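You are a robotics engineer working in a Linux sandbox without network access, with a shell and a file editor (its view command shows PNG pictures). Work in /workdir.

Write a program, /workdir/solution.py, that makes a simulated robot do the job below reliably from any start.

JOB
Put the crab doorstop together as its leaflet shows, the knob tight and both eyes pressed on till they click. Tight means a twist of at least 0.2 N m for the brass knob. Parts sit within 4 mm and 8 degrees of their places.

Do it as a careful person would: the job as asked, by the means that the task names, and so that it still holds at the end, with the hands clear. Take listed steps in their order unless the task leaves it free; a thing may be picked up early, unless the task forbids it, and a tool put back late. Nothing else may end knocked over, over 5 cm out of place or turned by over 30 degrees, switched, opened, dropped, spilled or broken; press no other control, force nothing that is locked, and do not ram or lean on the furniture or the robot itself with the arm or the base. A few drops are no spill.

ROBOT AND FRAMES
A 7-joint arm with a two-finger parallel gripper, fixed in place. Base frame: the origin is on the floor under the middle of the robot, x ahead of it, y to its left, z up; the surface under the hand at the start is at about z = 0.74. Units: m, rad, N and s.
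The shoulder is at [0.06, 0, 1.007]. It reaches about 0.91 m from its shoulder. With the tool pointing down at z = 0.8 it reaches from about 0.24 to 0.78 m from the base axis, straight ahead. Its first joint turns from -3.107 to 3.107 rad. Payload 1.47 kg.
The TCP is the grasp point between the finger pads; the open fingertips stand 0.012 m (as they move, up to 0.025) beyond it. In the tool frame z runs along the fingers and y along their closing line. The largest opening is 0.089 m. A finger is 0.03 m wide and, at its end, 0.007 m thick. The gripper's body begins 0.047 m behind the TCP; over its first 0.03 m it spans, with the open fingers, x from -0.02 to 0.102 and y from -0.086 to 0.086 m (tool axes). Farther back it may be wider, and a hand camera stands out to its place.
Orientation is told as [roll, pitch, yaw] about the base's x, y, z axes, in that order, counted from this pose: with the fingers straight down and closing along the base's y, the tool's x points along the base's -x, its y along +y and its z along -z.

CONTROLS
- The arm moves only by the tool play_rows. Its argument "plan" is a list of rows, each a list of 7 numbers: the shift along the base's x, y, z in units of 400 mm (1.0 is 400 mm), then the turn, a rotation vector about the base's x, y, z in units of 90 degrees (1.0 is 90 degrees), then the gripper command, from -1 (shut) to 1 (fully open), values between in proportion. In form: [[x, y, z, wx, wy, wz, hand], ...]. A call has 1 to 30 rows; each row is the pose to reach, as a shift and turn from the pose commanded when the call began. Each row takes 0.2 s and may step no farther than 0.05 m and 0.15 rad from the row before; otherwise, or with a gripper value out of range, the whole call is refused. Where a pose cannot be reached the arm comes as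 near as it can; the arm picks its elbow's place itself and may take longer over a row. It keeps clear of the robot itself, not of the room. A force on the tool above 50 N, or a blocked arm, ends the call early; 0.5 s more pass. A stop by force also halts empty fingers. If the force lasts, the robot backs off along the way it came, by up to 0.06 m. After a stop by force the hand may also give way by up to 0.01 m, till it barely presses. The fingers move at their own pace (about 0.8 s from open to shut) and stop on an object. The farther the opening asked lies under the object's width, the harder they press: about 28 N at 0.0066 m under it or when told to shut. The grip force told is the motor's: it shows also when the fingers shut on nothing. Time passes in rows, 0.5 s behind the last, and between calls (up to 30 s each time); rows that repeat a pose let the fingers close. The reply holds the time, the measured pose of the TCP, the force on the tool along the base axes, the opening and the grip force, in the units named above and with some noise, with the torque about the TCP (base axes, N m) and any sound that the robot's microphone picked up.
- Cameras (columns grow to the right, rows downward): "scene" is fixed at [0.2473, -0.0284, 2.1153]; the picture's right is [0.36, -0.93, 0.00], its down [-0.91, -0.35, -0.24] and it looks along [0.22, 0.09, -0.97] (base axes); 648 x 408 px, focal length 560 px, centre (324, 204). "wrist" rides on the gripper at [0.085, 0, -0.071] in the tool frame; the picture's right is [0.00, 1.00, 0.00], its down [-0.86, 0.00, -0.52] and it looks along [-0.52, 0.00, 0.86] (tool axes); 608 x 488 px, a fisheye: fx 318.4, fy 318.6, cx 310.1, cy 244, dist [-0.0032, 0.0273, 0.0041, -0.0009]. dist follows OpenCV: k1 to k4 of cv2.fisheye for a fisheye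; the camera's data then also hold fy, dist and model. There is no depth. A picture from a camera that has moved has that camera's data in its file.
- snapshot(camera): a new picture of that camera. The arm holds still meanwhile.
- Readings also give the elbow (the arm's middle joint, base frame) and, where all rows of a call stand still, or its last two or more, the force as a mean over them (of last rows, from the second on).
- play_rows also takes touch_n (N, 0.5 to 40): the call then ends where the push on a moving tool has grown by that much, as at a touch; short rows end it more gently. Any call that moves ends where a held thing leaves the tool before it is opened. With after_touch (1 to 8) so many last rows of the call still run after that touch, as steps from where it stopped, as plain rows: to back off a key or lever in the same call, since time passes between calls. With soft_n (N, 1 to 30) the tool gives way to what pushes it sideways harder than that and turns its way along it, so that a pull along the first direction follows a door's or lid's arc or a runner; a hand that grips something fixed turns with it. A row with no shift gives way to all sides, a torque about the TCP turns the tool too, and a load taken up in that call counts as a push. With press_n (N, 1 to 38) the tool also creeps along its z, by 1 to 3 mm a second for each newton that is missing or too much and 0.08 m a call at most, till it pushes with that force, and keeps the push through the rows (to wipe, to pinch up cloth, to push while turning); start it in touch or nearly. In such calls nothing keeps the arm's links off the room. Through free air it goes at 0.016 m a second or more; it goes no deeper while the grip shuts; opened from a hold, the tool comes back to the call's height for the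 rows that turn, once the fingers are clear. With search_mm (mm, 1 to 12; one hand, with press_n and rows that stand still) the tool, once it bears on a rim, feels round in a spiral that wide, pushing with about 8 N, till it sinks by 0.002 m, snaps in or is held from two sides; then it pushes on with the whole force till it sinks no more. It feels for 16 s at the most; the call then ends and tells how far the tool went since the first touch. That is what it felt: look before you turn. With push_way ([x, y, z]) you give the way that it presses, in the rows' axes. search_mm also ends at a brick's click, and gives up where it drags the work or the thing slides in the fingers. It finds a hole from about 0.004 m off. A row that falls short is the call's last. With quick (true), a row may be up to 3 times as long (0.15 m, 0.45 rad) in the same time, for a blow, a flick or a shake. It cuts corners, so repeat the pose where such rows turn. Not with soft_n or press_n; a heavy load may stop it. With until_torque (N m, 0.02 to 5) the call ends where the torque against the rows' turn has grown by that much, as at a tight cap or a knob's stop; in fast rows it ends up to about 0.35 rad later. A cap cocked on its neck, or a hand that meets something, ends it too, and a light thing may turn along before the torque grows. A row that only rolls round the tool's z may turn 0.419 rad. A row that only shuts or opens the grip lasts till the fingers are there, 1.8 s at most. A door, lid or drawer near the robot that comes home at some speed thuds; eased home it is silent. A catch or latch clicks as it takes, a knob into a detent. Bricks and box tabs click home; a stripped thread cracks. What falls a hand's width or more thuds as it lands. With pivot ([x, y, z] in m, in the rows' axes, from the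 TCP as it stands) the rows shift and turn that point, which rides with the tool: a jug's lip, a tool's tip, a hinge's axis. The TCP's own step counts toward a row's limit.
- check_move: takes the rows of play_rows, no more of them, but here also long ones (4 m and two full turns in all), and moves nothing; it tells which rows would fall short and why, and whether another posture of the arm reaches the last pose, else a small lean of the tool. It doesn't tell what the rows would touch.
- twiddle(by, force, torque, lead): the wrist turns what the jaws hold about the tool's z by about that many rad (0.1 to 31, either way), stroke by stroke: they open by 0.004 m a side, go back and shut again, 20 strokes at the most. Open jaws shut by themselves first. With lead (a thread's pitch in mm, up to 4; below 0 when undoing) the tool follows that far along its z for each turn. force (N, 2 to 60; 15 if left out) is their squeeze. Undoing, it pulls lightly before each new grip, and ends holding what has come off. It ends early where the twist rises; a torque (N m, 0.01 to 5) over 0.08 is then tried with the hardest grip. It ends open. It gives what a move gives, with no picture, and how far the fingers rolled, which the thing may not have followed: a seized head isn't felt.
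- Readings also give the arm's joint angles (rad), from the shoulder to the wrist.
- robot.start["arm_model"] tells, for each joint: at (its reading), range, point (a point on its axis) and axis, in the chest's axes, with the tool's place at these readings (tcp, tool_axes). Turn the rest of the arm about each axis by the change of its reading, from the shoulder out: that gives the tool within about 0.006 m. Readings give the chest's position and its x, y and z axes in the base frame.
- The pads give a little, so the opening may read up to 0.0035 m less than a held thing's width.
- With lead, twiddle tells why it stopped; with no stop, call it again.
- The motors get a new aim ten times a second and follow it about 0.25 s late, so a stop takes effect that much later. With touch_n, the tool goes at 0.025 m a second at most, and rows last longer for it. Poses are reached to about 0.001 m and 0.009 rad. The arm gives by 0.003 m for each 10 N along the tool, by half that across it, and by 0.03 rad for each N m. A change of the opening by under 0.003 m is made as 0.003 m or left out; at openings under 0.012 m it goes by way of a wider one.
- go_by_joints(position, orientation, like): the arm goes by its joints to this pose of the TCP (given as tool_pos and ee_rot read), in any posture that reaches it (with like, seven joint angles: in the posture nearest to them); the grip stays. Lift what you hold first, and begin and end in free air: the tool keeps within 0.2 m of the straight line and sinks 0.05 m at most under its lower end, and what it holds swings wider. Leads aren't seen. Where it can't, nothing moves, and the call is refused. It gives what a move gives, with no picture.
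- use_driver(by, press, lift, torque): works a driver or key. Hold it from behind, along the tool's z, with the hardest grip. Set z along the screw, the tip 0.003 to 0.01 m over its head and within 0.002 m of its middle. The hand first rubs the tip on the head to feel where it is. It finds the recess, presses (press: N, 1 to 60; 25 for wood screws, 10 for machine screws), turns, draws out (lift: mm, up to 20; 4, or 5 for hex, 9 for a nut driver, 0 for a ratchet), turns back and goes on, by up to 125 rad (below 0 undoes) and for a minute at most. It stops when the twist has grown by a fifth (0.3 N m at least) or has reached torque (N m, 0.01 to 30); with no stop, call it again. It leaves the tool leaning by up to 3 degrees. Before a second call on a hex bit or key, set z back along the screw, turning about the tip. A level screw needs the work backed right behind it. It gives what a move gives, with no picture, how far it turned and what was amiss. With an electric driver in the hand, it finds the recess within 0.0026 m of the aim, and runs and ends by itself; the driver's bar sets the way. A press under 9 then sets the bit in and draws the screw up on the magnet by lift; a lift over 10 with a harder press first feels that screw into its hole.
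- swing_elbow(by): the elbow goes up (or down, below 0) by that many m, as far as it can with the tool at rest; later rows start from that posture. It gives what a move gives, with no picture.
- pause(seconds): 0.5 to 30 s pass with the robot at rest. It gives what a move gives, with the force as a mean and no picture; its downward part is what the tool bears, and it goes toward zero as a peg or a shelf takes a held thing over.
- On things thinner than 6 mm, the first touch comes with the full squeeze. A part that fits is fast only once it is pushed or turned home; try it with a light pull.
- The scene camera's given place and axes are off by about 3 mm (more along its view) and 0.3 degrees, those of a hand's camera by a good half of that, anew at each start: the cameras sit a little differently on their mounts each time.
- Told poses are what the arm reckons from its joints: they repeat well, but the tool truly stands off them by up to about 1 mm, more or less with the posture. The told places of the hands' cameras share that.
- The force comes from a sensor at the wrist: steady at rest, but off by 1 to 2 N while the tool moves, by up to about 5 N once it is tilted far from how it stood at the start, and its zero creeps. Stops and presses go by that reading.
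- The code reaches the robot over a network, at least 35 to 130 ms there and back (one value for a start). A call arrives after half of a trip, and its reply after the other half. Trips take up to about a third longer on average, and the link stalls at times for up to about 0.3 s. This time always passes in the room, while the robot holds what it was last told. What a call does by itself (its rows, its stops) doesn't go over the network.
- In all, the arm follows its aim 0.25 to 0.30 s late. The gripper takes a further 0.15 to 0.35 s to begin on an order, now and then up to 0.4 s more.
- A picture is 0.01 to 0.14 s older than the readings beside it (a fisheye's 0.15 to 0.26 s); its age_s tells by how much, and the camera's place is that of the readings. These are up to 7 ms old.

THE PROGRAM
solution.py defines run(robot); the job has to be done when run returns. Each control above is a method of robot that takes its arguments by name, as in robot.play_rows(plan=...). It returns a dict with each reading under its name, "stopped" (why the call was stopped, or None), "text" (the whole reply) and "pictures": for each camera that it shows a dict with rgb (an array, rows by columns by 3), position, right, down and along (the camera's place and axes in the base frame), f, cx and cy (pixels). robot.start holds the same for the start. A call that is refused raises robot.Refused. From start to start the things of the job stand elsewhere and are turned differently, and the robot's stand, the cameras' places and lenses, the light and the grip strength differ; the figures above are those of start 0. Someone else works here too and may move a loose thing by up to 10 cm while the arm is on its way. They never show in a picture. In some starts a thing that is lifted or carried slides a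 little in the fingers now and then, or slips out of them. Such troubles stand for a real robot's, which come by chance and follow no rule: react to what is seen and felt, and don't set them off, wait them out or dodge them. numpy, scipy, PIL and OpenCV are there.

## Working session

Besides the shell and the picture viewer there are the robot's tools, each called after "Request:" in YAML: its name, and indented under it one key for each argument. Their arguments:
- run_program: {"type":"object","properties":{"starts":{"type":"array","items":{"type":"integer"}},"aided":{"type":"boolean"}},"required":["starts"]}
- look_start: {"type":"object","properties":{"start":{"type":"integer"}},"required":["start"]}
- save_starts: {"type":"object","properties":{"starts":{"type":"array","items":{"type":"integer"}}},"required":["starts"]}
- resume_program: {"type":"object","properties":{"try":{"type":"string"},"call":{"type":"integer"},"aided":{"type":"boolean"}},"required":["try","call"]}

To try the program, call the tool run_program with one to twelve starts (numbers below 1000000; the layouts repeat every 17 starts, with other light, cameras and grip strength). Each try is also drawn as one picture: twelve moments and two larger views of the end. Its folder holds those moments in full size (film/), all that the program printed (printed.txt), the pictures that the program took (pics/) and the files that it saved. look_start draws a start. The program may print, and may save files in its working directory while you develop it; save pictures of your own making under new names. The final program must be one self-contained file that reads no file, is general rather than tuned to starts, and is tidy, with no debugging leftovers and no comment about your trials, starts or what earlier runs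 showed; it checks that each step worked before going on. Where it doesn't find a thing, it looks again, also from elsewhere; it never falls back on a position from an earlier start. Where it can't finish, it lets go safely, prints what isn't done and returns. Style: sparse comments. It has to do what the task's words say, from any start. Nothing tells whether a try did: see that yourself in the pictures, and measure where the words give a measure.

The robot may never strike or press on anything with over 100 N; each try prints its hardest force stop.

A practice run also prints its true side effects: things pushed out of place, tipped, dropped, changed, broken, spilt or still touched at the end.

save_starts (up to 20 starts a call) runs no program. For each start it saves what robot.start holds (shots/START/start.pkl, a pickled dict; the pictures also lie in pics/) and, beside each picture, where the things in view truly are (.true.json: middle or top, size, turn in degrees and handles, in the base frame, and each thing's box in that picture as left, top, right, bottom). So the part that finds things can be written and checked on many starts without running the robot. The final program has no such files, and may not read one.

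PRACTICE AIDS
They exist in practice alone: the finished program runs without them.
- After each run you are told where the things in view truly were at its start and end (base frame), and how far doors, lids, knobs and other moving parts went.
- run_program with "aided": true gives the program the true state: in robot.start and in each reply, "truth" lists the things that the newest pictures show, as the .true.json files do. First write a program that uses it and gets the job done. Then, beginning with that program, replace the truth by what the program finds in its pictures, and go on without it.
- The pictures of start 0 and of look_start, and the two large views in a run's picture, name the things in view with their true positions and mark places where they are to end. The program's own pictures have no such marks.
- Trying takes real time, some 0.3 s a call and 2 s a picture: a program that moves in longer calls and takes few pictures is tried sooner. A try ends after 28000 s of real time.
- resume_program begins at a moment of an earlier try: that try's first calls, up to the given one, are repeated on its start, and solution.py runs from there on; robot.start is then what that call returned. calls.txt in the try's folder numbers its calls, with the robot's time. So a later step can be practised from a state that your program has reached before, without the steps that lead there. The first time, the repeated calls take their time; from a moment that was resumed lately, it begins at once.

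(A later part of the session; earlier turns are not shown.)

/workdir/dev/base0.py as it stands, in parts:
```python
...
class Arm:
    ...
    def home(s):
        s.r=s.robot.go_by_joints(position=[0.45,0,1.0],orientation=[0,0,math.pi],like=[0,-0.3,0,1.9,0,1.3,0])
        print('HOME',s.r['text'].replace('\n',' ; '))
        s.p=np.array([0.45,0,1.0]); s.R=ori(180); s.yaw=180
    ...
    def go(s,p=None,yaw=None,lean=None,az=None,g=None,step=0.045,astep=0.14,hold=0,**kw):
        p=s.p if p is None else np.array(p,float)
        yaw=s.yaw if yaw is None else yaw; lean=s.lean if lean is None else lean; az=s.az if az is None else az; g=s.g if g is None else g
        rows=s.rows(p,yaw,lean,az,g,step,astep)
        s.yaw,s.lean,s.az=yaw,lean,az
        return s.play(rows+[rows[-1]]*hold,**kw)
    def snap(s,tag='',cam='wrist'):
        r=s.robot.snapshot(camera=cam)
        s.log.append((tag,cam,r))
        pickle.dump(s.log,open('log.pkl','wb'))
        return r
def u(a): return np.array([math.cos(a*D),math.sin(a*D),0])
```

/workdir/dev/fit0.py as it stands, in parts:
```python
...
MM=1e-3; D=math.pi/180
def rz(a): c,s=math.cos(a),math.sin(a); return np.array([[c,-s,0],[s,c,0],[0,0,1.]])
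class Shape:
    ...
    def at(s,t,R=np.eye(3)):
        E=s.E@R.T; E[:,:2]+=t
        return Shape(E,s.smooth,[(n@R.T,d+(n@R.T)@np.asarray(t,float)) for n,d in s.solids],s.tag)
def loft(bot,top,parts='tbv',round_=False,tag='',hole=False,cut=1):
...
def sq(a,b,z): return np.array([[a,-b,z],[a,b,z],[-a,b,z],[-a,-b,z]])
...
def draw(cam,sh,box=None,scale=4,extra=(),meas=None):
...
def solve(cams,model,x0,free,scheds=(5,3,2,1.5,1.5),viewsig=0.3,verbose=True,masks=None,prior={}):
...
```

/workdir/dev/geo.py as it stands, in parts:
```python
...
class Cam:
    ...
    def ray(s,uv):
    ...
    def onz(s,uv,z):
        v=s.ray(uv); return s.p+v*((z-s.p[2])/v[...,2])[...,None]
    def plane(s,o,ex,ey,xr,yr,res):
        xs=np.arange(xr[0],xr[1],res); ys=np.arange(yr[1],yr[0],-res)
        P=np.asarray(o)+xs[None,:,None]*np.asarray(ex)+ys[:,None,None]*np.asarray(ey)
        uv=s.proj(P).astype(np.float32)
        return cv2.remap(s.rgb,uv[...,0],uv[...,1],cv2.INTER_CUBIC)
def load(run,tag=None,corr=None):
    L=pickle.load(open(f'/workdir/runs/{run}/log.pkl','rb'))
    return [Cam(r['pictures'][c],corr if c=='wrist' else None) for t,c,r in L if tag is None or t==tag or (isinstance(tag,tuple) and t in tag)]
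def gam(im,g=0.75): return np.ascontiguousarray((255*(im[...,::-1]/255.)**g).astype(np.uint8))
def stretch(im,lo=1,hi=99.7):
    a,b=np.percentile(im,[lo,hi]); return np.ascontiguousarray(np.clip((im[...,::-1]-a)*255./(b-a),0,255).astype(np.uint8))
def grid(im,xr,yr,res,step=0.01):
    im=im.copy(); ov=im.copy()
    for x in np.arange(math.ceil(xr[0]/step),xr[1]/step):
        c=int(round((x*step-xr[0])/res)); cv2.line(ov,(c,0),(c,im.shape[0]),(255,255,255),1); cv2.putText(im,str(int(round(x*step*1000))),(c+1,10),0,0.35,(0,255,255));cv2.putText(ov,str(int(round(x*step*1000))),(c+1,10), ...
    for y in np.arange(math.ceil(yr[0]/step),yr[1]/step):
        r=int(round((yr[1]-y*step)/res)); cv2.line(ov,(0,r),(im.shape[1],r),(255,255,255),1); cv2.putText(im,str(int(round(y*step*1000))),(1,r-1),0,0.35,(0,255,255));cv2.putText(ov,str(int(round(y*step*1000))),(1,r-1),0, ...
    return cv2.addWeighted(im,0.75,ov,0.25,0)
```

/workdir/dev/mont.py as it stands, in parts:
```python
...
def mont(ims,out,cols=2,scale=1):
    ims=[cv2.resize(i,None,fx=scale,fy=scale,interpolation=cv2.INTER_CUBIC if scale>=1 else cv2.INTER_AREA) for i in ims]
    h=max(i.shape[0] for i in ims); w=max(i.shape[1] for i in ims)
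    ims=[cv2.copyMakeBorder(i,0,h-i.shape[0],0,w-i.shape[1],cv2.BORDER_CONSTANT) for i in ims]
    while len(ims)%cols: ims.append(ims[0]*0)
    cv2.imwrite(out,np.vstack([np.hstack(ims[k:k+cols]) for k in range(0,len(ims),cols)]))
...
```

View /workdir/v/a.png

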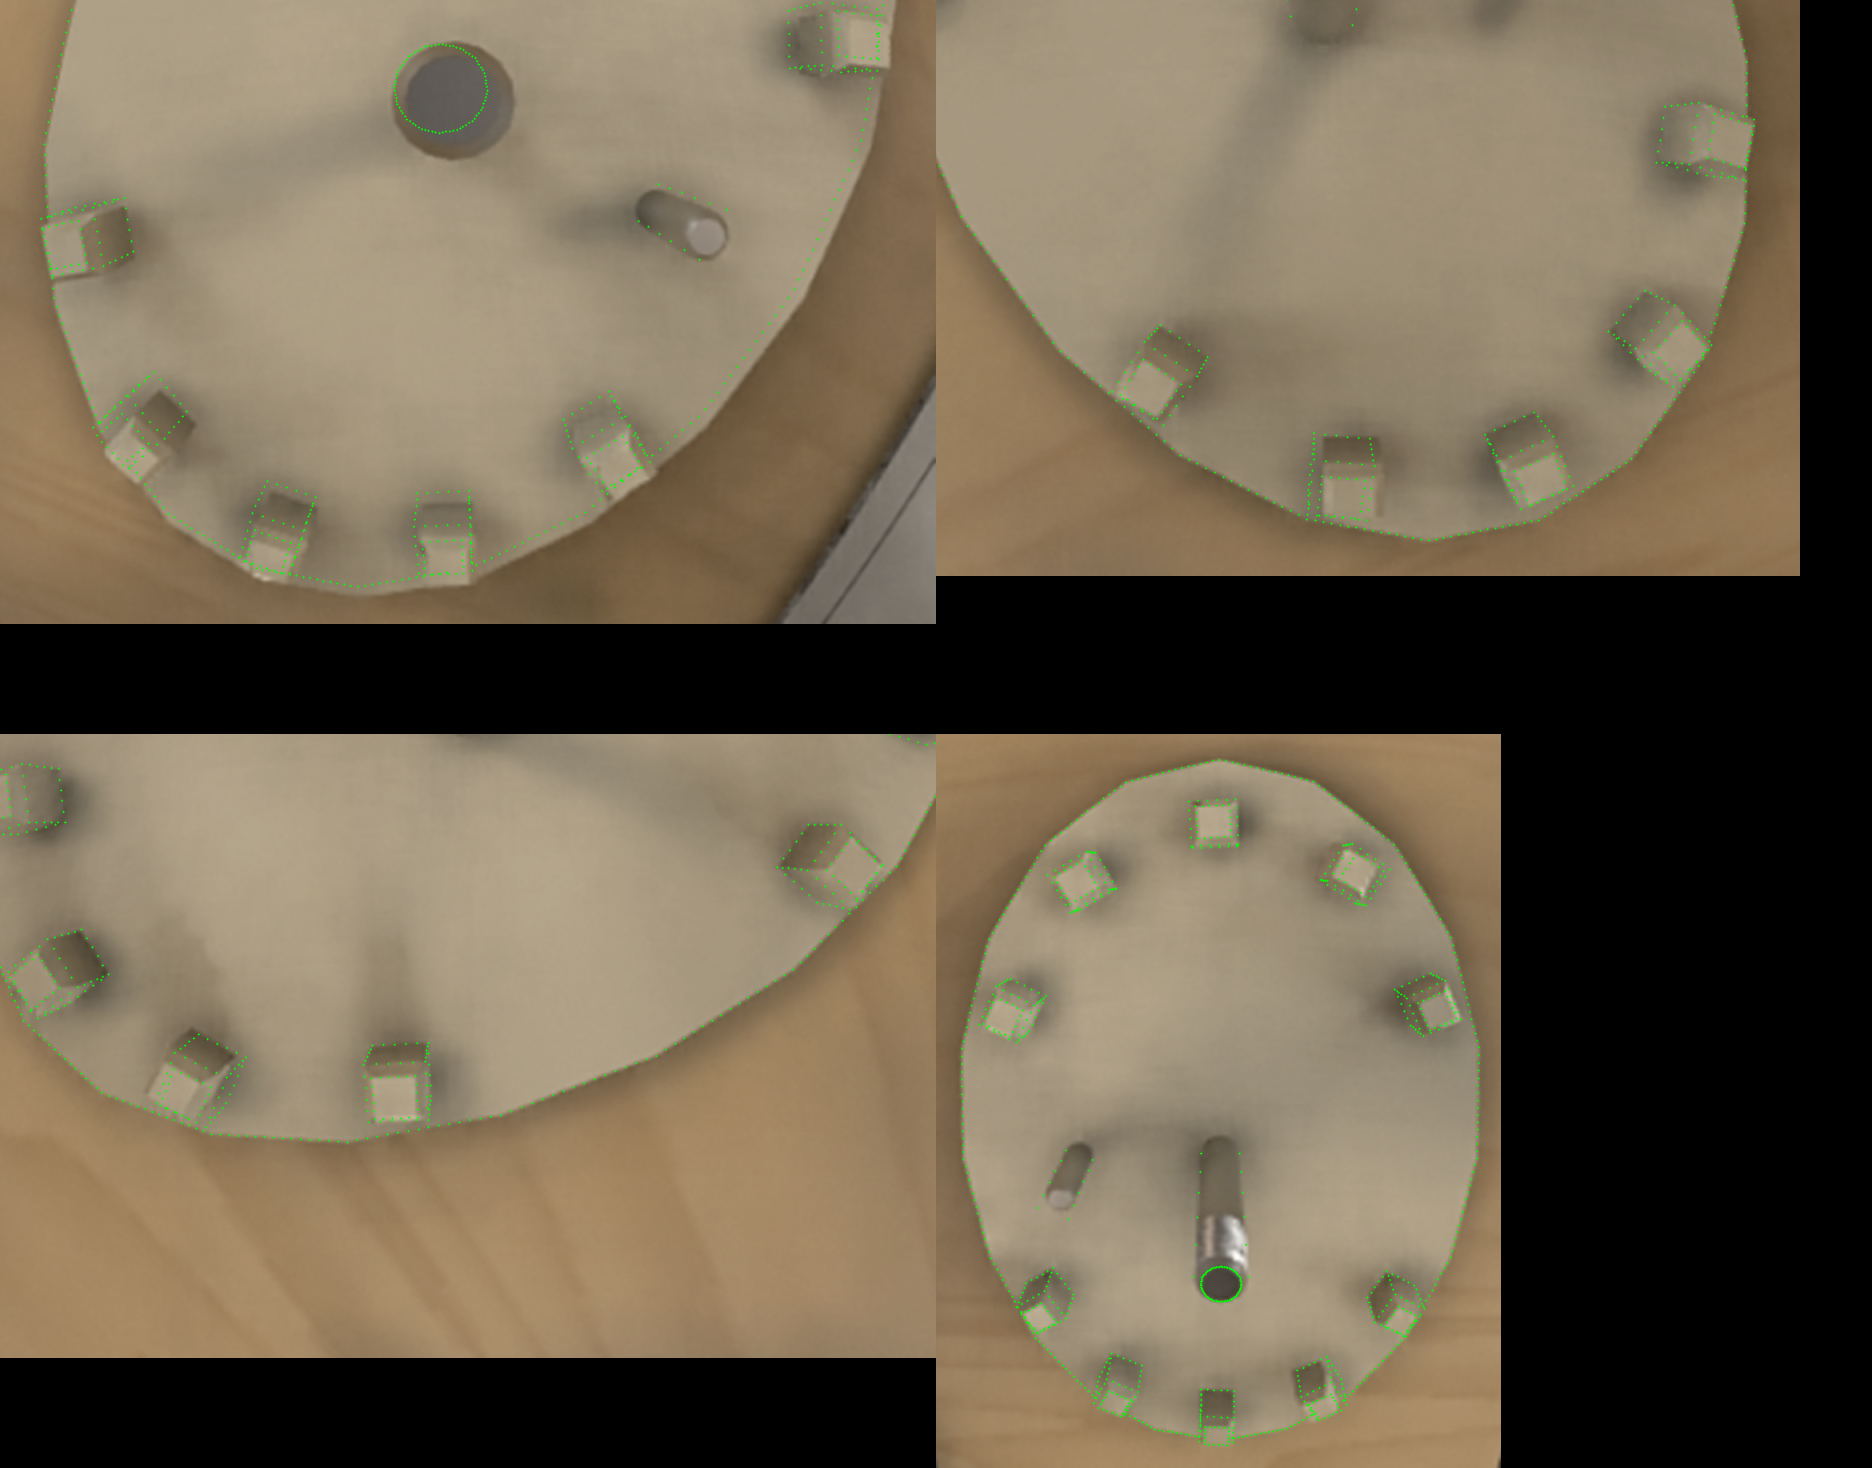

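```bash
cd /workdir/dev; cat > f_hub.py <<'EOF'
from fit0 import *
cs=load('003_start0',('board','boardside'))
def model(x):
    m=lambda k:x[k]*MM
    sh=Shape()
    for i in range(5):
        hub=loft(sq(m('h'),m('h'),m('z0')),sq(m('h'),m('h'),m('z1')),tag='hub')+loft(sq(m('r'),m('r'),m('z0')),sq(m('r'),m('r'),m('z1')),'t',tag='hole',hole=True)
        arm=loft(sq(.02,.006,m('z0')+.001),sq(.02,.006,m('z1')),'').at([.028,0,0])+loft(sq(.02,.006,m('z0')),sq(.02,.006,.06),'').at([.06,0,0])
        sh=sh+(hub+arm).at([0,(i-2)*m('s'),0])
    return sh.at([m('X'),m('Y'),0.74],rz(x['yaw']*D))
b=pickle.load(open('belly.pkl','rb'))
x=dict(h=8,r=4.5,z0=22,z1=38,s=35,X=598+38.5*math.cos(25*D),Y=-211+38.5*math.sin(25*D),yaw=205,**{k:b[k] for k in b if k[0]=='c'})
x,sh=solve(cs,model,x,['X','Y','yaw','z1'],(8,5,3),viewsig=1)
x,sh=solve(cs,model,x,['X','Y','yaw','z1','z0','h','r','s'],(4,3,2,1.5),viewsig=1)
mont([draw(cs[k],sh,None,3) for k in (1,5,7,9)],'../v/a.png',2,.8)
R=rz(x['yaw']*D); o=np.array([x['X']*MM,x['Y']*MM,0.74])
xr=(-0.015,0.11);yr=(-0.002,0.075);res=0.00014
out=[]
for k,y in ((7,-0.076),(7,-0.041),(9,0.076),(6,-0.076)):
    out.append(grid(gam(cs[k].plane(o+R[:,1]*y,R[:,0],[0,0,1],xr,yr,res),0.6),xr,yr,res))
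mont(out,'../v/b.png',2,1)
EOF
time python3 f_hub.py
```

```text
X=632.50(0.42) Y=-194.33(0.44) yaw=205.30(0.02) z1=35.53(0.08)
holet:198/0.38 hubb:68/0.14 hubt:192/0.23 hubv:110/0.29
dv [[-0.81, -0.9, 0.35], [0.42, 0.87, 0.46], [0.12, 0.75, 0.14], [0.87, 1.01, 0.63], [0.9, 1.0, 0.73], [-1.31, -1.67, 0.11], [-1.11, -0.79, 0.86], [-1.45, -0.7, 0.44], [0.5, 0.08, 0.06], [0.21, -0.42, -0.35], [0.39, 0.28, 0.82]]
X=632.42(0.47) Y=-194.30(0.66) yaw=205.30(0.02) z1=35.16(0.65) z0=21.40(0.70) h=7.90(0.04) r=4.28(0.03) s=35.03(0.15)
holet:198/0.14 hubb:68/0.19 hubt:192/0.15 hubv:107/0.24
dv [[-0.88, -0.92, -0.12], [0.3, 0.84, 0.07], [0.09, 0.78, -0.19], [0.85, 1.06, 0.22], [0.81, 1.12, 0.17], [-1.41, -1.69, -0.22], [-1.15, -0.87, 0.33], [-1.59, -0.61, 0.05], [0.39, 0.07, -0.3], [0.09, -0.45, -0.71], [0.14, 0.21, 0.69]]
real	0m6.162s
user	0m9.885s
sys	0m0.182s
```

View /workdir/v/b.png

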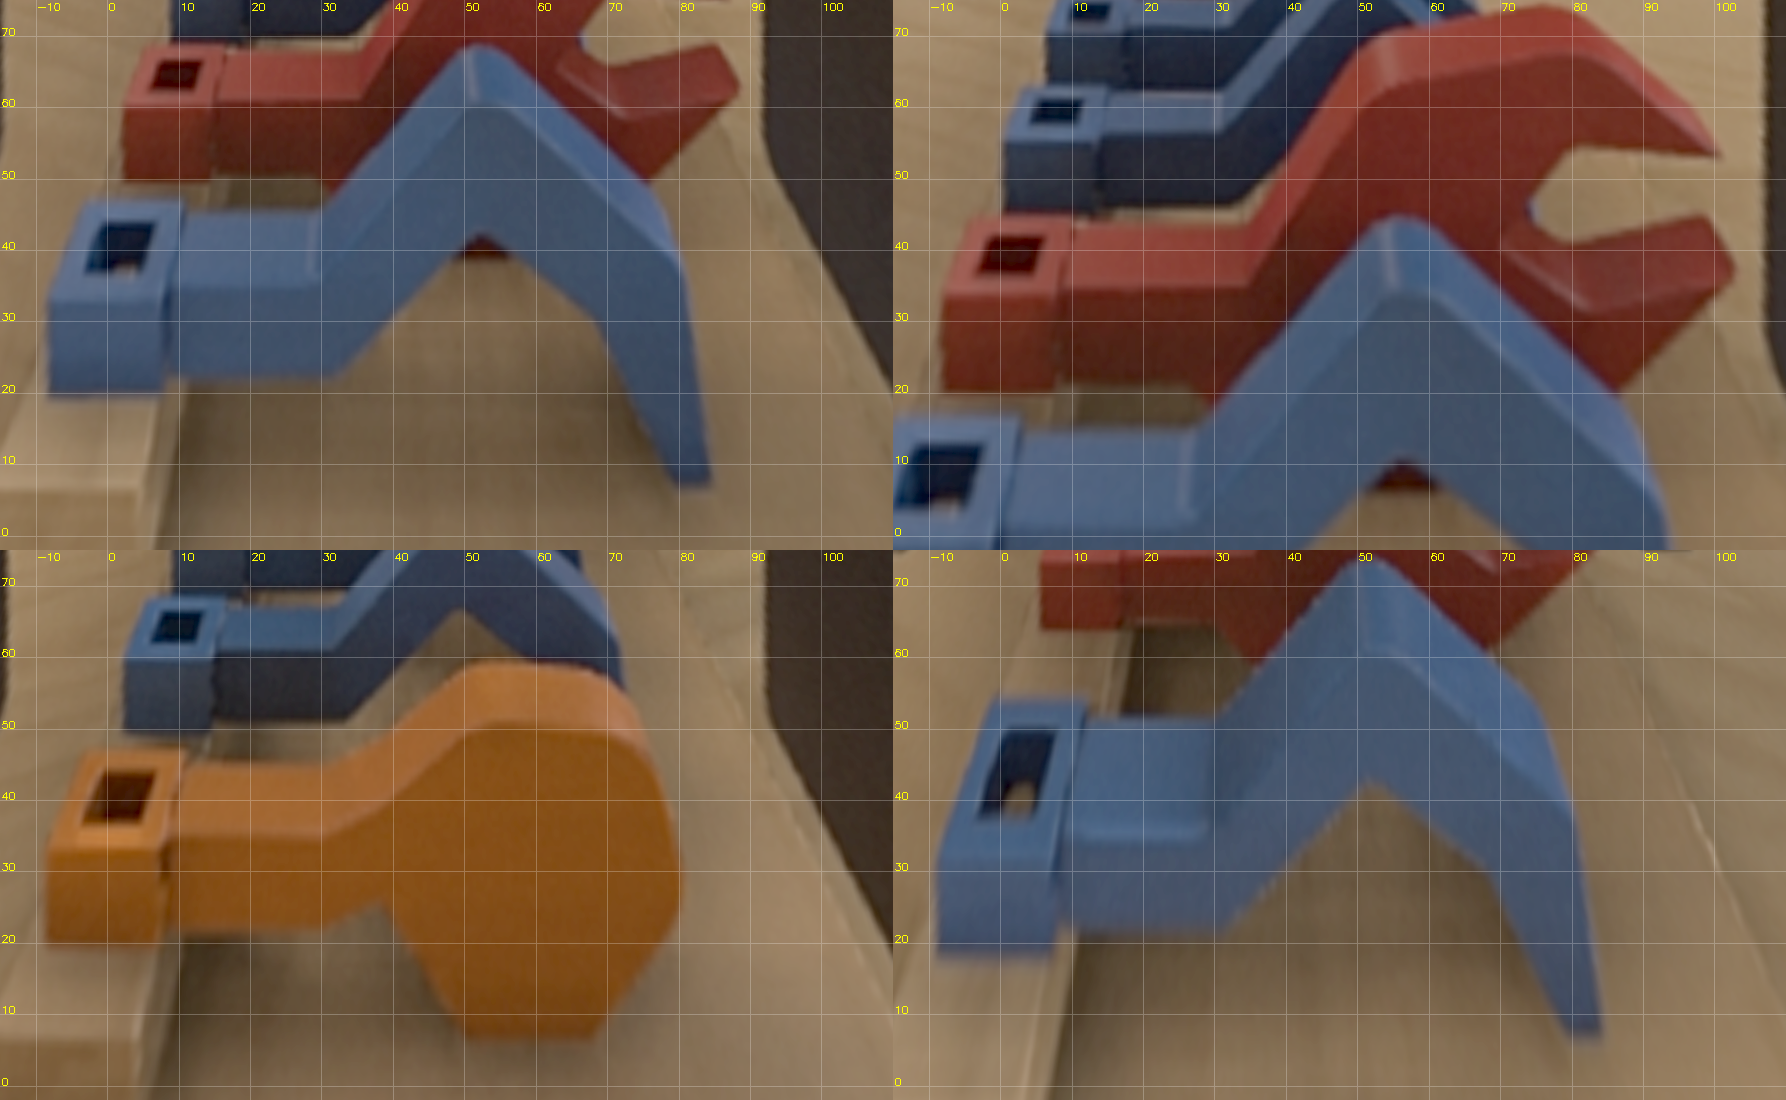

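```bash
cd /workdir/dev; cat > f_fing.py <<'EOF'
from fit0 import *
b=pickle.load(open('belly.pkl','rb'))
c=np.array([b['c%d'%i] for i in range(6)])*np.array([MM]*3+[D]*3)
cs=load('003_start0','grip',c)
Rt=Rot.from_euler('xyz',[0,0.003,3.14]).as_matrix()@np.diag([-1,1,-1.]); t=np.array([0.5002,0.0004,0.9501])
print((cs[0].p0-t)@Rt, Rt.T@cs[0].R0)
xr=(-0.06,0.06);yr=(-0.04,0.05);res=0.0002
out=[grid(gam(cs[k].plane(t+Rt[:,0]*0.015,Rt[:,1],-Rt[:,2],xr,yr,res),0.45),xr,yr,res) for k in (1,2,5)]
out+=[gam(cs[k].rgb,0.5) for k in (1,2,5)]
mont(out,'../v/b.png',3,1)
EOF
python3 f_fing.py
```

```text
[ 0.0854 -0.0003 -0.0705] [[-0.001  -0.8552 -0.5183]
 [ 1.     -0.0005 -0.0011]
 [ 0.0007 -0.5183  0.8552]]
```

View /workdir/v/b.png

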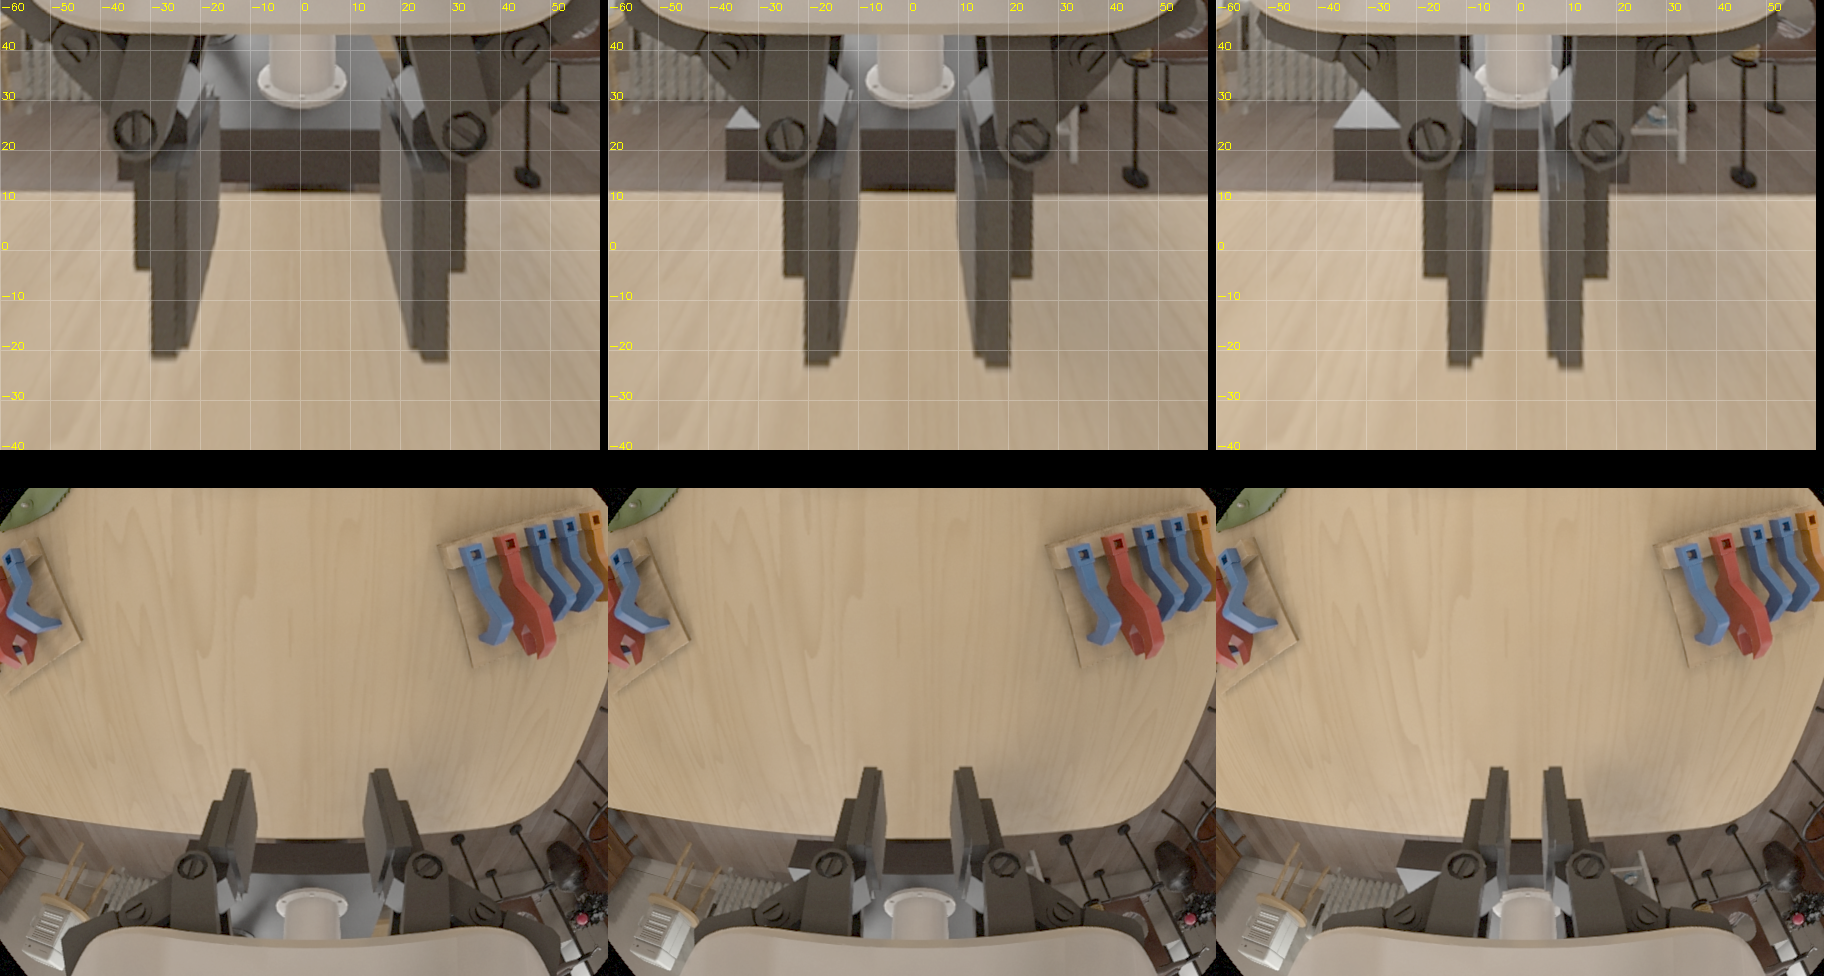

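```bash
cd /workdir; cat > dev/e3.py <<'EOF'
def run(robot):
    a=Arm(robot); a.home(); a.snap('scene','scene')
    def look(tag):
        a.r=robot.pause(seconds=0.6); r=a.snap(tag); return {t['name']:t for t in r['truth']}
    C=np.array([0.72,0.04,0])
    for yaw in (180,120,60,25,240,300,335):
        a.go(C+u(yaw)*0.03+[0,0,0.835],yaw,hold=1); a.snap('b0'); look('belly')
        if yaw==180:
            for k in range(3): look('b2')
    for yaw in (295,245,210,150,115,65):
        d=0.11 if abs(yaw-180)<100 else 0.09
        a.go(C+u(yaw)*d+[0,0,0.835],yaw)
        a.go(C+u(yaw)*d+[0,0,0.81],yaw,hold=1); look('bellyclose')
        a.go(C+u(yaw)*d+[0,0,0.835],yaw)
    a.go([0.66,0.25,0.85],180); T=look('x')
    c=np.array(T['carapace']['centre'])*[1,1,0]; print(T['carapace'])
    for yaw in (180,120,60,240,300,350):
        a.go(c+u(yaw)*0.02+[0,0,0.84],yaw); T=look('car')
    print(T['carapace'])
    for yaw,d,z in ((350,0.0,0.79),(270,-0.03,0.79),(180,-0.03,0.79),(90,-0.03,0.79)):
        a.go(c+u(yaw)*d+[0,0,0.84],yaw)
        a.go(c+u(yaw)*d+[0,0,z],yaw); T=look('carclose')
        a.go(c+u(yaw)*d+[0,0,0.84],yaw)
    a.go([0.65,0.1,0.87],180)
    a.go([0.65,-0.14,0.84],180); T=look('x')
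    c=np.array(T['brass knob']['centre'])*[1,1,0]; print(T['brass knob'])
    for yaw,d,z in ((180,0.02,0.79),(180,-0.03,0.78),(120,-0.0,0.78),(240,0.04,0.79)):
        a.go(c+u(yaw)*d+[0,0,z],yaw); T=look('knob')
    a.go([0.68,-0.3,0.85],160,10,-25); r=a.snap('x'); print([t for t in r['truth'] if 'eye' in t['name']])
    c=np.array([0.71,-0.325,0])
    for yaw,d,z in ((160,0.03,0.79),(160,-0.01,0.785),(100,0.0,0.785),(220,0.0,0.785)):
        a.go(c+u(yaw)*d+[0,0,z],yaw); T=look('eye')
    print(T['crab eye'])
EOF
cat dev/base0.py dev/e3.py > solution.py
```

```text
(no output)
```

Request:
run_program:
  starts: [4]
  aided: true

```text
start 4: the program ran to its end; ended at 161 s after 139 calls; force stops 0; side effects: none; picture: runs/004_start4/film.png
truly, at the start (base frame, m): walking leg middle [0.526, 0.24, 0.775], turned 154.0 degrees; swimming paddle middle [0.512, 0.208, 0.769], turned 154.0 degrees; walking leg middle [0.495, 0.177, 0.775], turned 154.0 degrees; pincer middle [0.471, 0.15, 0.778], turned 154.0 degrees; walking leg middle [0.464, 0.114, 0.775], turned 154.0 degrees; walking leg middle [0.488, -0.13, 0.775], turned -168.0 degrees; pincer middle [0.486, -0.166, 0.778], turned -168.0 degrees; walking leg middle [0.503, -0.199, 0.775], turned -168.0 degrees; walking leg middle [0.51, -0.233, 0.775], turned -168.0 degrees; swimming paddle middle [0.519, -0.267, 0.769], turned -168.0 degrees; carapace middle [0.672, 0.26, 0.752], turned -91.0 degrees; brass knob middle [0.652, -0.147, 0.751], turned -53.0 degrees; crab eye middle [0.798, -0.262, 0.752], turned -83.0 degrees; crab eye middle [0.71, -0.325, 0.752], turned -108.0 degrees; peg board middle [0.486, 0.182, 0.755], turned -116.0 degrees; green pane middle [0.575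, 0.49, 0.795], turned 0.0 degrees
truly, at the end (base frame, m): walking leg middle [0.526, 0.24, 0.775], turned 154.0 degrees; swimming paddle middle [0.512, 0.208, 0.769], turned 154.0 degrees; walking leg middle [0.495, 0.177, 0.775], turned 154.0 degrees; pincer middle [0.471, 0.15, 0.778], turned 154.0 degrees; walking leg middle [0.464, 0.114, 0.775], turned 154.0 degrees; walking leg middle [0.488, -0.13, 0.775], turned -168.0 degrees; pincer middle [0.486, -0.166, 0.778], turned -168.0 degrees; walking leg middle [0.503, -0.199, 0.775], turned -168.0 degrees; walking leg middle [0.51, -0.233, 0.775], turned -168.0 degrees; swimming paddle middle [0.519, -0.267, 0.769], turned -168.0 degrees; carapace middle [0.672, 0.26, 0.752], turned -91.0 degrees; brass knob middle [0.652, -0.147, 0.751], turned -53.0 degrees; crab eye middle [0.798, -0.262, 0.752], turned -83.0 degrees; crab eye middle [0.71, -0.325, 0.752], turned -108.0 degrees; peg board middle [0.493, -0.201, 0.755], turned -78.0 degrees; crab belly middle [0.72, 0.04, 0.775], turned -90.0 degrees
 ; ft_torque: [0.06, -0.01, 0.0] ; finger_gap: 0.0887 ; grasp_force: 0.0 | None [-0.23, 0.794, 0.0, 1.433, 0.0, 0.918, -0.232]
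PLAY [ 0.652 -0.147  0.78 ] {} | clock: 136.0 ; tool_pos: [0.6517, -0.1466, 0.7802] ; ee_rot: [-0.002, -0.002, 2.093] ; ft_force: [0.0, 0.0, 0.2] ; ft_torque: [0.01, 0.01, 0.0] ; finger_gap: 0.0887 ; grasp_force: 0.1 | None [-0.075, 0.705, -0.206, 1.609, 0.183, 0.846, 0.693]
PLAY [ 0.632  -0.1816  0.79  ] {} | clock: 141.1 ; tool_pos: [0.6325, -0.1805, 0.7899] ; ee_rot: [0.002, -0.002, -2.089] ; ft_force: [-0.1, 0.3, 0.1] ; ft_torque: [-0.03, -0.01, -0.01] ; finger_gap: 0.0887 ; grasp_force: 0.0 | None [-0.464, 0.654, 0.19, 1.66, -0.157, 0.84, -1.26]
PLAY [ 0.68 -0.3   0.85] {} | clock: 145.5 ; tool_pos: [0.6807, -0.2995, 0.85] ; ee_rot: [0.016, 0.171, 2.794] ; ft_force: [-0.4, 0.0, -0.7] ; ft_torque: [-0.01, -0.08, 0.01] ; finger_gap: 0.0887 ; grasp_force: 0.1 | None [-0.382, 0.747, -0.096, 1.356, 0.087, 0.871, -0.15]
[{'name': 'crab eye', 'centre': [0.798, -0.262, 0.752], 'size': [0.016, 0.016, 0.025], 'yaw': -83.0, 'tilt': 0, 'foot_top_z': [0.74, 0.765]}, {'name': 'crab eye', 'centre': [0.71, -0.325, 0.752], 'size': [0.016, 0.016, 0.025], 'yaw': -108.0, 'tilt': 0, 'foot_top_z': [0.74, 0.765]}]
PLAY [ 0.6818 -0.3147  0.79  ] {} | clock: 146.7 ; tool_pos: [0.6826, -0.3146, 0.7906] ; ee_rot: [0.016, 0.173, 2.798] ; ft_force: [-0.2, 0.1, -0.2] ; ft_torque: [-0.02, -0.04, -0.01] ; finger_gap: 0.0887 ; grasp_force: 0.0 | None [-0.408, 0.866, -0.087, 1.33, 0.099, 0.778, -0.178]
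PLAY [ 0.7194 -0.3284  0.785 ] {} | clock: 149.7 ; tool_pos: [0.7193, -0.3285, 0.7859] ; ee_rot: [0.016, 0.171, 2.798] ; ft_force: [-0.1, -0.1, -0.5] ; ft_torque: [0.01, -0.03, 0.0] ; finger_gap: 0.0887 ; grasp_force: 0.1 | None [-0.417, 1.052, -0.086, 1.005, 0.096, 0.916, -0.159]
PLAY [ 0.71  -0.325  0.785] {} | clock: 154.1 ; tool_pos: [0.7103, -0.3252, 0.7852] ; ee_rot: [-0.14, 0.101, 1.738] ; ft_force: [0.0, -0.2, -0.4] ; ft_torque: [0.03, -0.02, 0.0] ; finger_gap: 0.0887 ; grasp_force: 0.0 | None [-0.307, 1.019, -0.269, 1.093, 0.29, 0.89, 0.799]
PLAY [ 0.71  -0.325  0.785] {} | clock: 159.2 ; tool_pos: [0.7103, -0.3251, 0.785] ; ee_rot: [0.164, 0.075, -2.437] ; ft_force: [0.1, -0.2, -0.5] ; ft_torque: [0.02, -0.01, 0.01] ; finger_gap: 0.0887 ; grasp_force: 0.0 | None [-0.532, 0.995, 0.112, 1.117, -0.115, 0.853, -1.112]
{'name': 'crab eye', 'centre': [0.71, -0.325, 0.752], 'size': [0.016, 0.016, 0.025], 'yaw': -108.0, 'tilt': 0, 'foot_top_z': [0.74, 0.765]}
```

```bash
cd /workdir/dev; cat > f_b2.py <<'EOF'
from fit0 import *
from f_belly import model
x=pickle.load(open('belly.pkl','rb')); x.update(c0=0,c1=0,c2=0,c3=0,c4=0,c5=0,x1=58,y1=-23,a1=-25,yaw=-90)
cs=load('004_start4',('belly','bellyclose'))
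x,sh=solve(cs,model,x,['X','Y','yaw','c0','c1','c2','c3','c4','c5'],(12,8,5,3),viewsig=0.5)
x,sh=solve(cs,model,x,[k for k in x if k not in('zs','zpin','a','zp')],(3,2,2,1.5,1.5),viewsig=.5)
pickle.dump(x,open('belly4.pkl','wb'))
cs=load('004_start4',('b0','belly','b2'))
solve(cs,model,x,[],(5,3,2),viewsig=5)
print([c.p0 for c in cs[:5]])
mont([gam(c.rgb,0.7) for c in load('004_start4',('car','carclose'))[3:9]],'../v/a.png',3,1.1)
cs=load('004_start4',('knob','eye'))
mont([gam(c.rgb,0.6)[100:350,190:440] for c in cs],'../v/b.png',4,1.8)
EOF
python3 f_b2.py
```

```text
X=719.69(0.14) Y=39.97(0.15) yaw=-89.98(0.23) c0=-0.81(0.18) c1=0.33(0.16) c2=-3.11(0.15) c3=-0.11(0.03) c4=-0.11(0.12) c5=-0.04(0.20)
pegb:133/0.39 pegt:271/0.51 pegv:147/0.27 pinv:18/0.28 plt:497/0.11 studtipt:58/0.24 studv:14/0.34 tipt:334/0.31
dv [[-0.07, -0.11, -0.27], [-0.1, 0.17, -0.08], [0.05, 0.1, 0.05], [0.24, 0.1, -0.07], [0.06, -0.24, 0.11], [-0.16, 0.05, 0.05], [-0.16, -0.12, -0.16], [-0.04, 0.1, 0.03], [0.05, 0.1, 0.06], [0.02, 0.1, -0.11], [-0.01, -0.12, 0.13], [0.18, -0.17, 0.1], [-0.05, 0.02, 0.13]]
b=56.10(0.03) zc=10.25(0.09) zt=12.85(0.08) h=4.07(0.02) ht=2.85(0.02) rs=3.95(0.07) zst=70.31(0.15) rst=2.96(0.03) rp=3.01(0.07) ypin=29.93(0.13) X=719.72(0.15) Y=39.96(0.16) yaw=-89.98(0.24) c0=-0.82(0.19) c1=0.37(0.18) c2=-3.20(0.16) c3=-0.10(0.03) c4=-0.11(0.12) c5=-0.03(0.20) x0=33.96(0.04) y0=-39.97(0.04) a0=-61.67(1.25) x1=58.99(0.05) y1=-23.02(0.04) a1=-24.91(0.83) x2=66.94(0.05) y2=0.95(0.04) a2=0.61(1.08) x3=56.98(0.05) y3=24.99(0.05) a3=28.53(1.25) x4=33.00(0.04) y4=40.02(0.04) a4=60.19(1.04)
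pegb:129/0.25 pegt:255/0.34 pegv:149/0.23 pinv:17/0.17 plt:494/0.10 studtipt:65/0.19 studv:14/0.24 tipt:318/0.17
dv [[-0.06, -0.1, -0.36], [-0.08, 0.14, -0.08], [0.04, 0.09, 0.07], [0.17, 0.07, 0.05], [0.06, -0.23, 0.12], [-0.15, 0.03, 0.08], [-0.15, -0.12, -0.13], [-0.0, 0.1, 0.0], [0.05, 0.08, 0.03], [0.02, 0.11, -0.12], [-0.04, -0.09, 0.04], [0.17, -0.14, 0.07], [-0.02, 0.01, 0.1]]

pegb:244/0.26 pegt:443/0.39 pegv:312/0.26 pinv:33/0.23 plt:696/0.11 studtipt:89/0.21 studv:34/0.14 tipt:544/0.20
dv [[-1.27, -0.29, -1.68], [-0.07, -0.1, -0.38], [-0.07, -0.04, -0.43], [-0.08, -0.03, -0.45], [-0.08, -0.05, -0.41], [0.06, -0.01, -0.12], [-0.07, 0.15, -0.07], [0.13, -0.15, 0.4], [0.04, 0.09, 0.07], [0.33, -0.07, 0.14], [0.17, 0.07, 0.05], [0.16, 0.33, -0.0], [0.07, -0.23, 0.13], [-0.26, 0.36, -0.14], [-0.15, 0.02, 0.09], [-0.12, 0.07, -0.13], [-0.16, -0.13, -0.12]]
[array([0.7751, 0.0402, 0.9064]), array([0.7748, 0.0402, 0.9061]), array([0.7748, 0.0402, 0.9061]), array([0.7748, 0.0402, 0.9061]), array([0.7748, 0.0402, 0.9061])]
```

View /workdir/v/a.png

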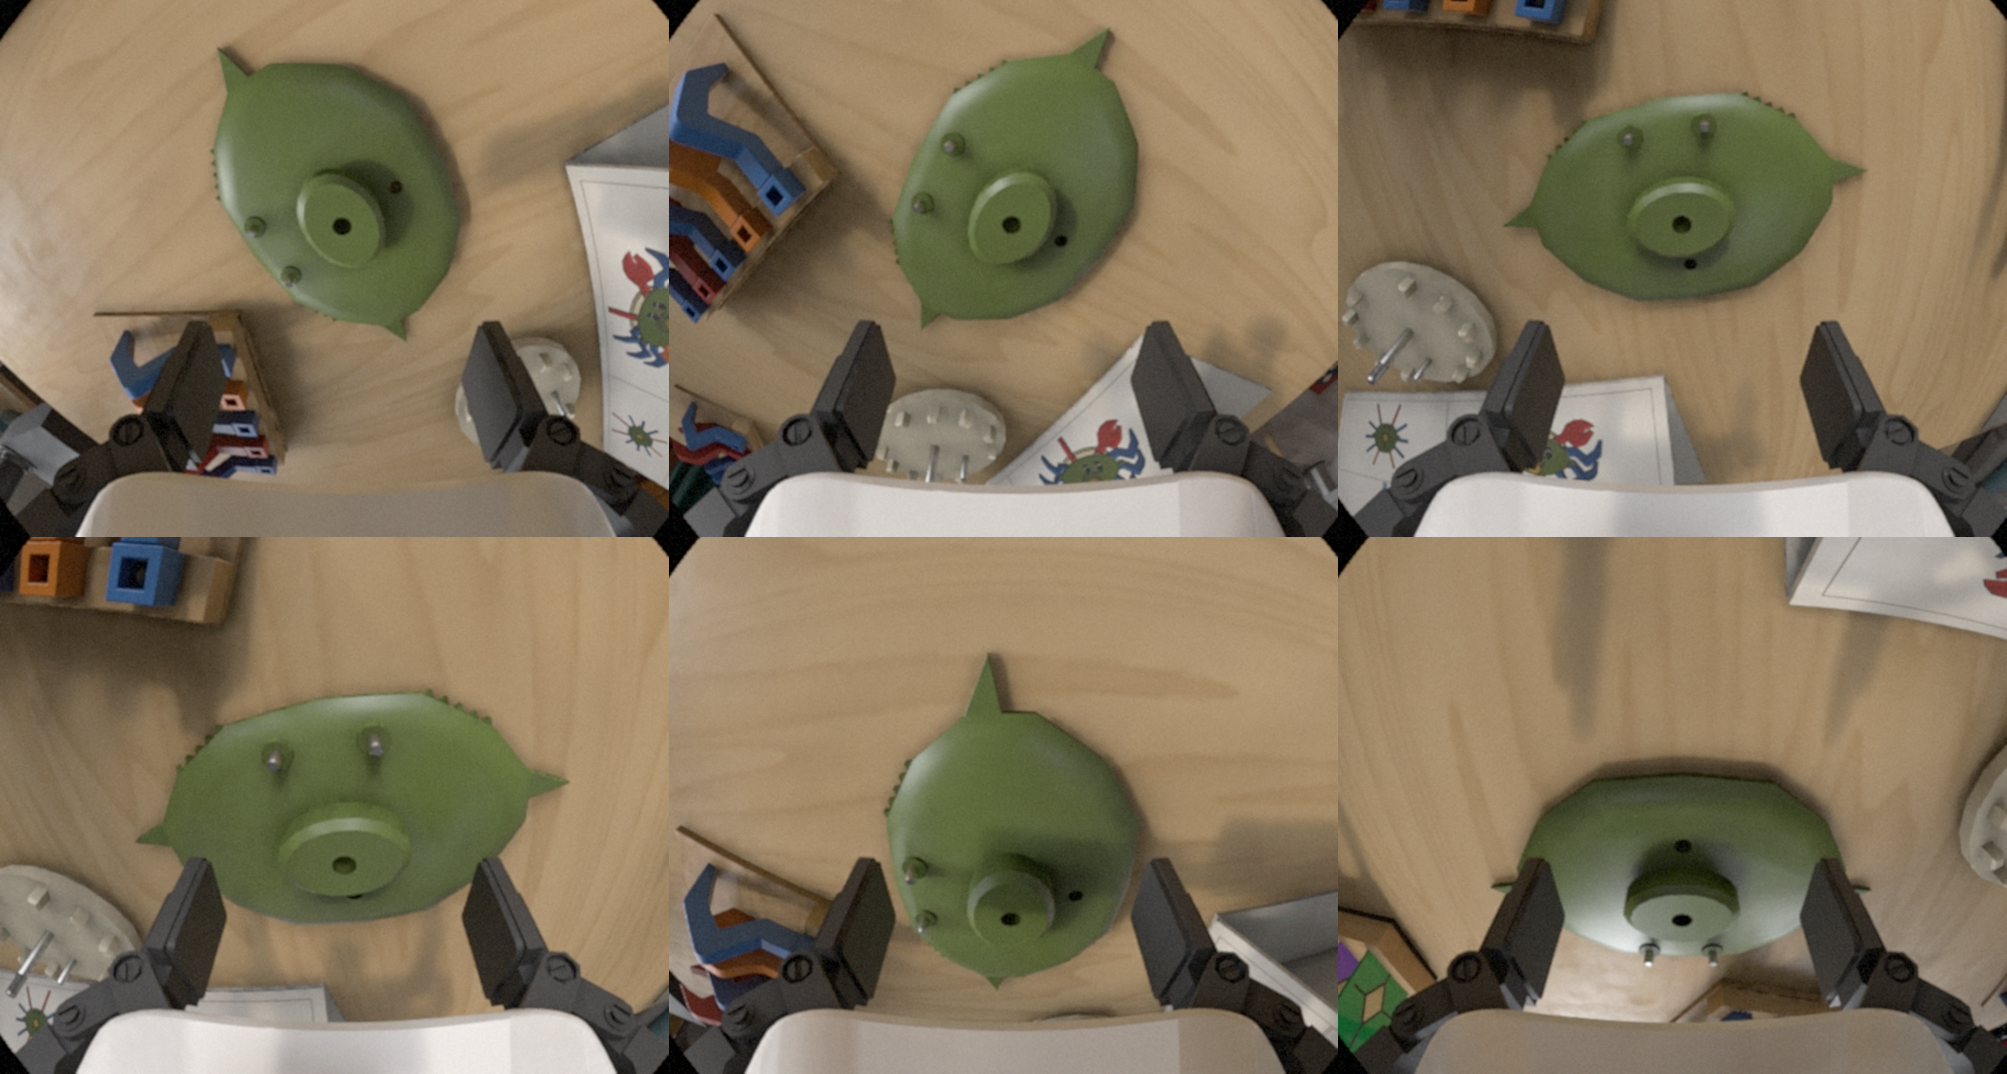

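View /workdir/v/b.png

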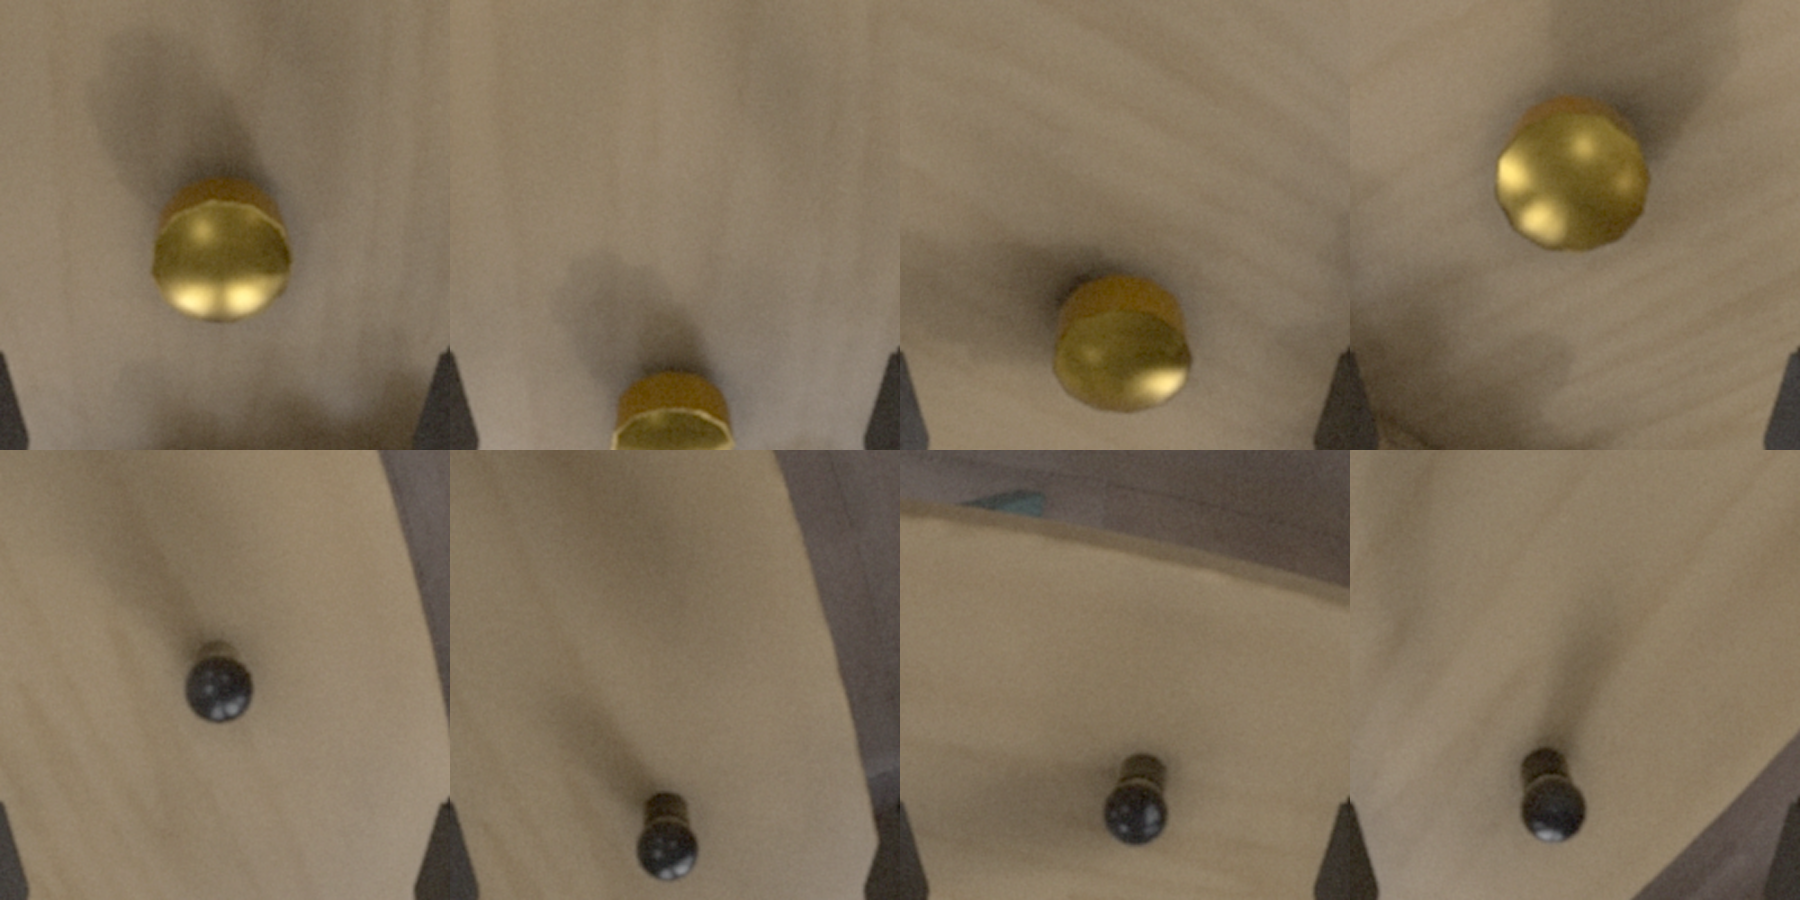

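```bash
cd /workdir/dev; cat > f_car0.py <<'EOF'
from fit0 import *
b=pickle.load(open('belly4.pkl','rb'))
c=np.array([b['c%d'%i] for i in range(6)])*np.array([MM]*3+[D]*3)
cs=load('004_start4','car',c); cc=load('004_start4','carclose',c)
R=rz(-91*D); o=np.array([0.672,0.26,0.74])
xr=(-0.11,0.11);yr=(-0.065,0.065);res=0.00023
out=[]
for z in (0.0,0.004,0.014,0.025):
    out.append(grid(stretch(np.median([k.plane(o+[0,0,z],R[:,0],R[:,1],xr,yr,res) for k in cs],0)),xr,yr,res))
mont(out,'../v/a.png',2,1)
# leaflet
cs=load('002_start0'); 
def tri(obs):
    A=np.zeros((3,3));B=np.zeros(3)
    for cm,uv in obs:
        v=cm.ray(uv); M=np.eye(3)-np.outer(v,v); A+=M;B+=M@cm.p
    return np.linalg.solve(A,B)
S=[Cam(pickle.load(open(f'../shots/{i}/start.pkl','rb'))['pictures']['scene']) for i in (0,2,7)]
for i in range(3): print(S[0].onz([(303,101),(458,145),(501,43)][i],0.74))
print(tri([(S[0],(501,43)),(S[1],(193,1))]), tri([(S[0],(458,145)),(S[1],(258,81))]),tri([(S[0],(303,101)),(S[1],(186,207))]))
EOF
python3 f_car0.py
```

```text
[0.8039 0.2443 0.74  ]
[ 0.8332 -0.1761  0.74  ]
[ 1.1545 -0.196   0.74  ]
[ 0.9796 -0.164   1.0031] [ 0.8581 -0.1803  0.7065] [0.8292 0.2478 0.7329]
```

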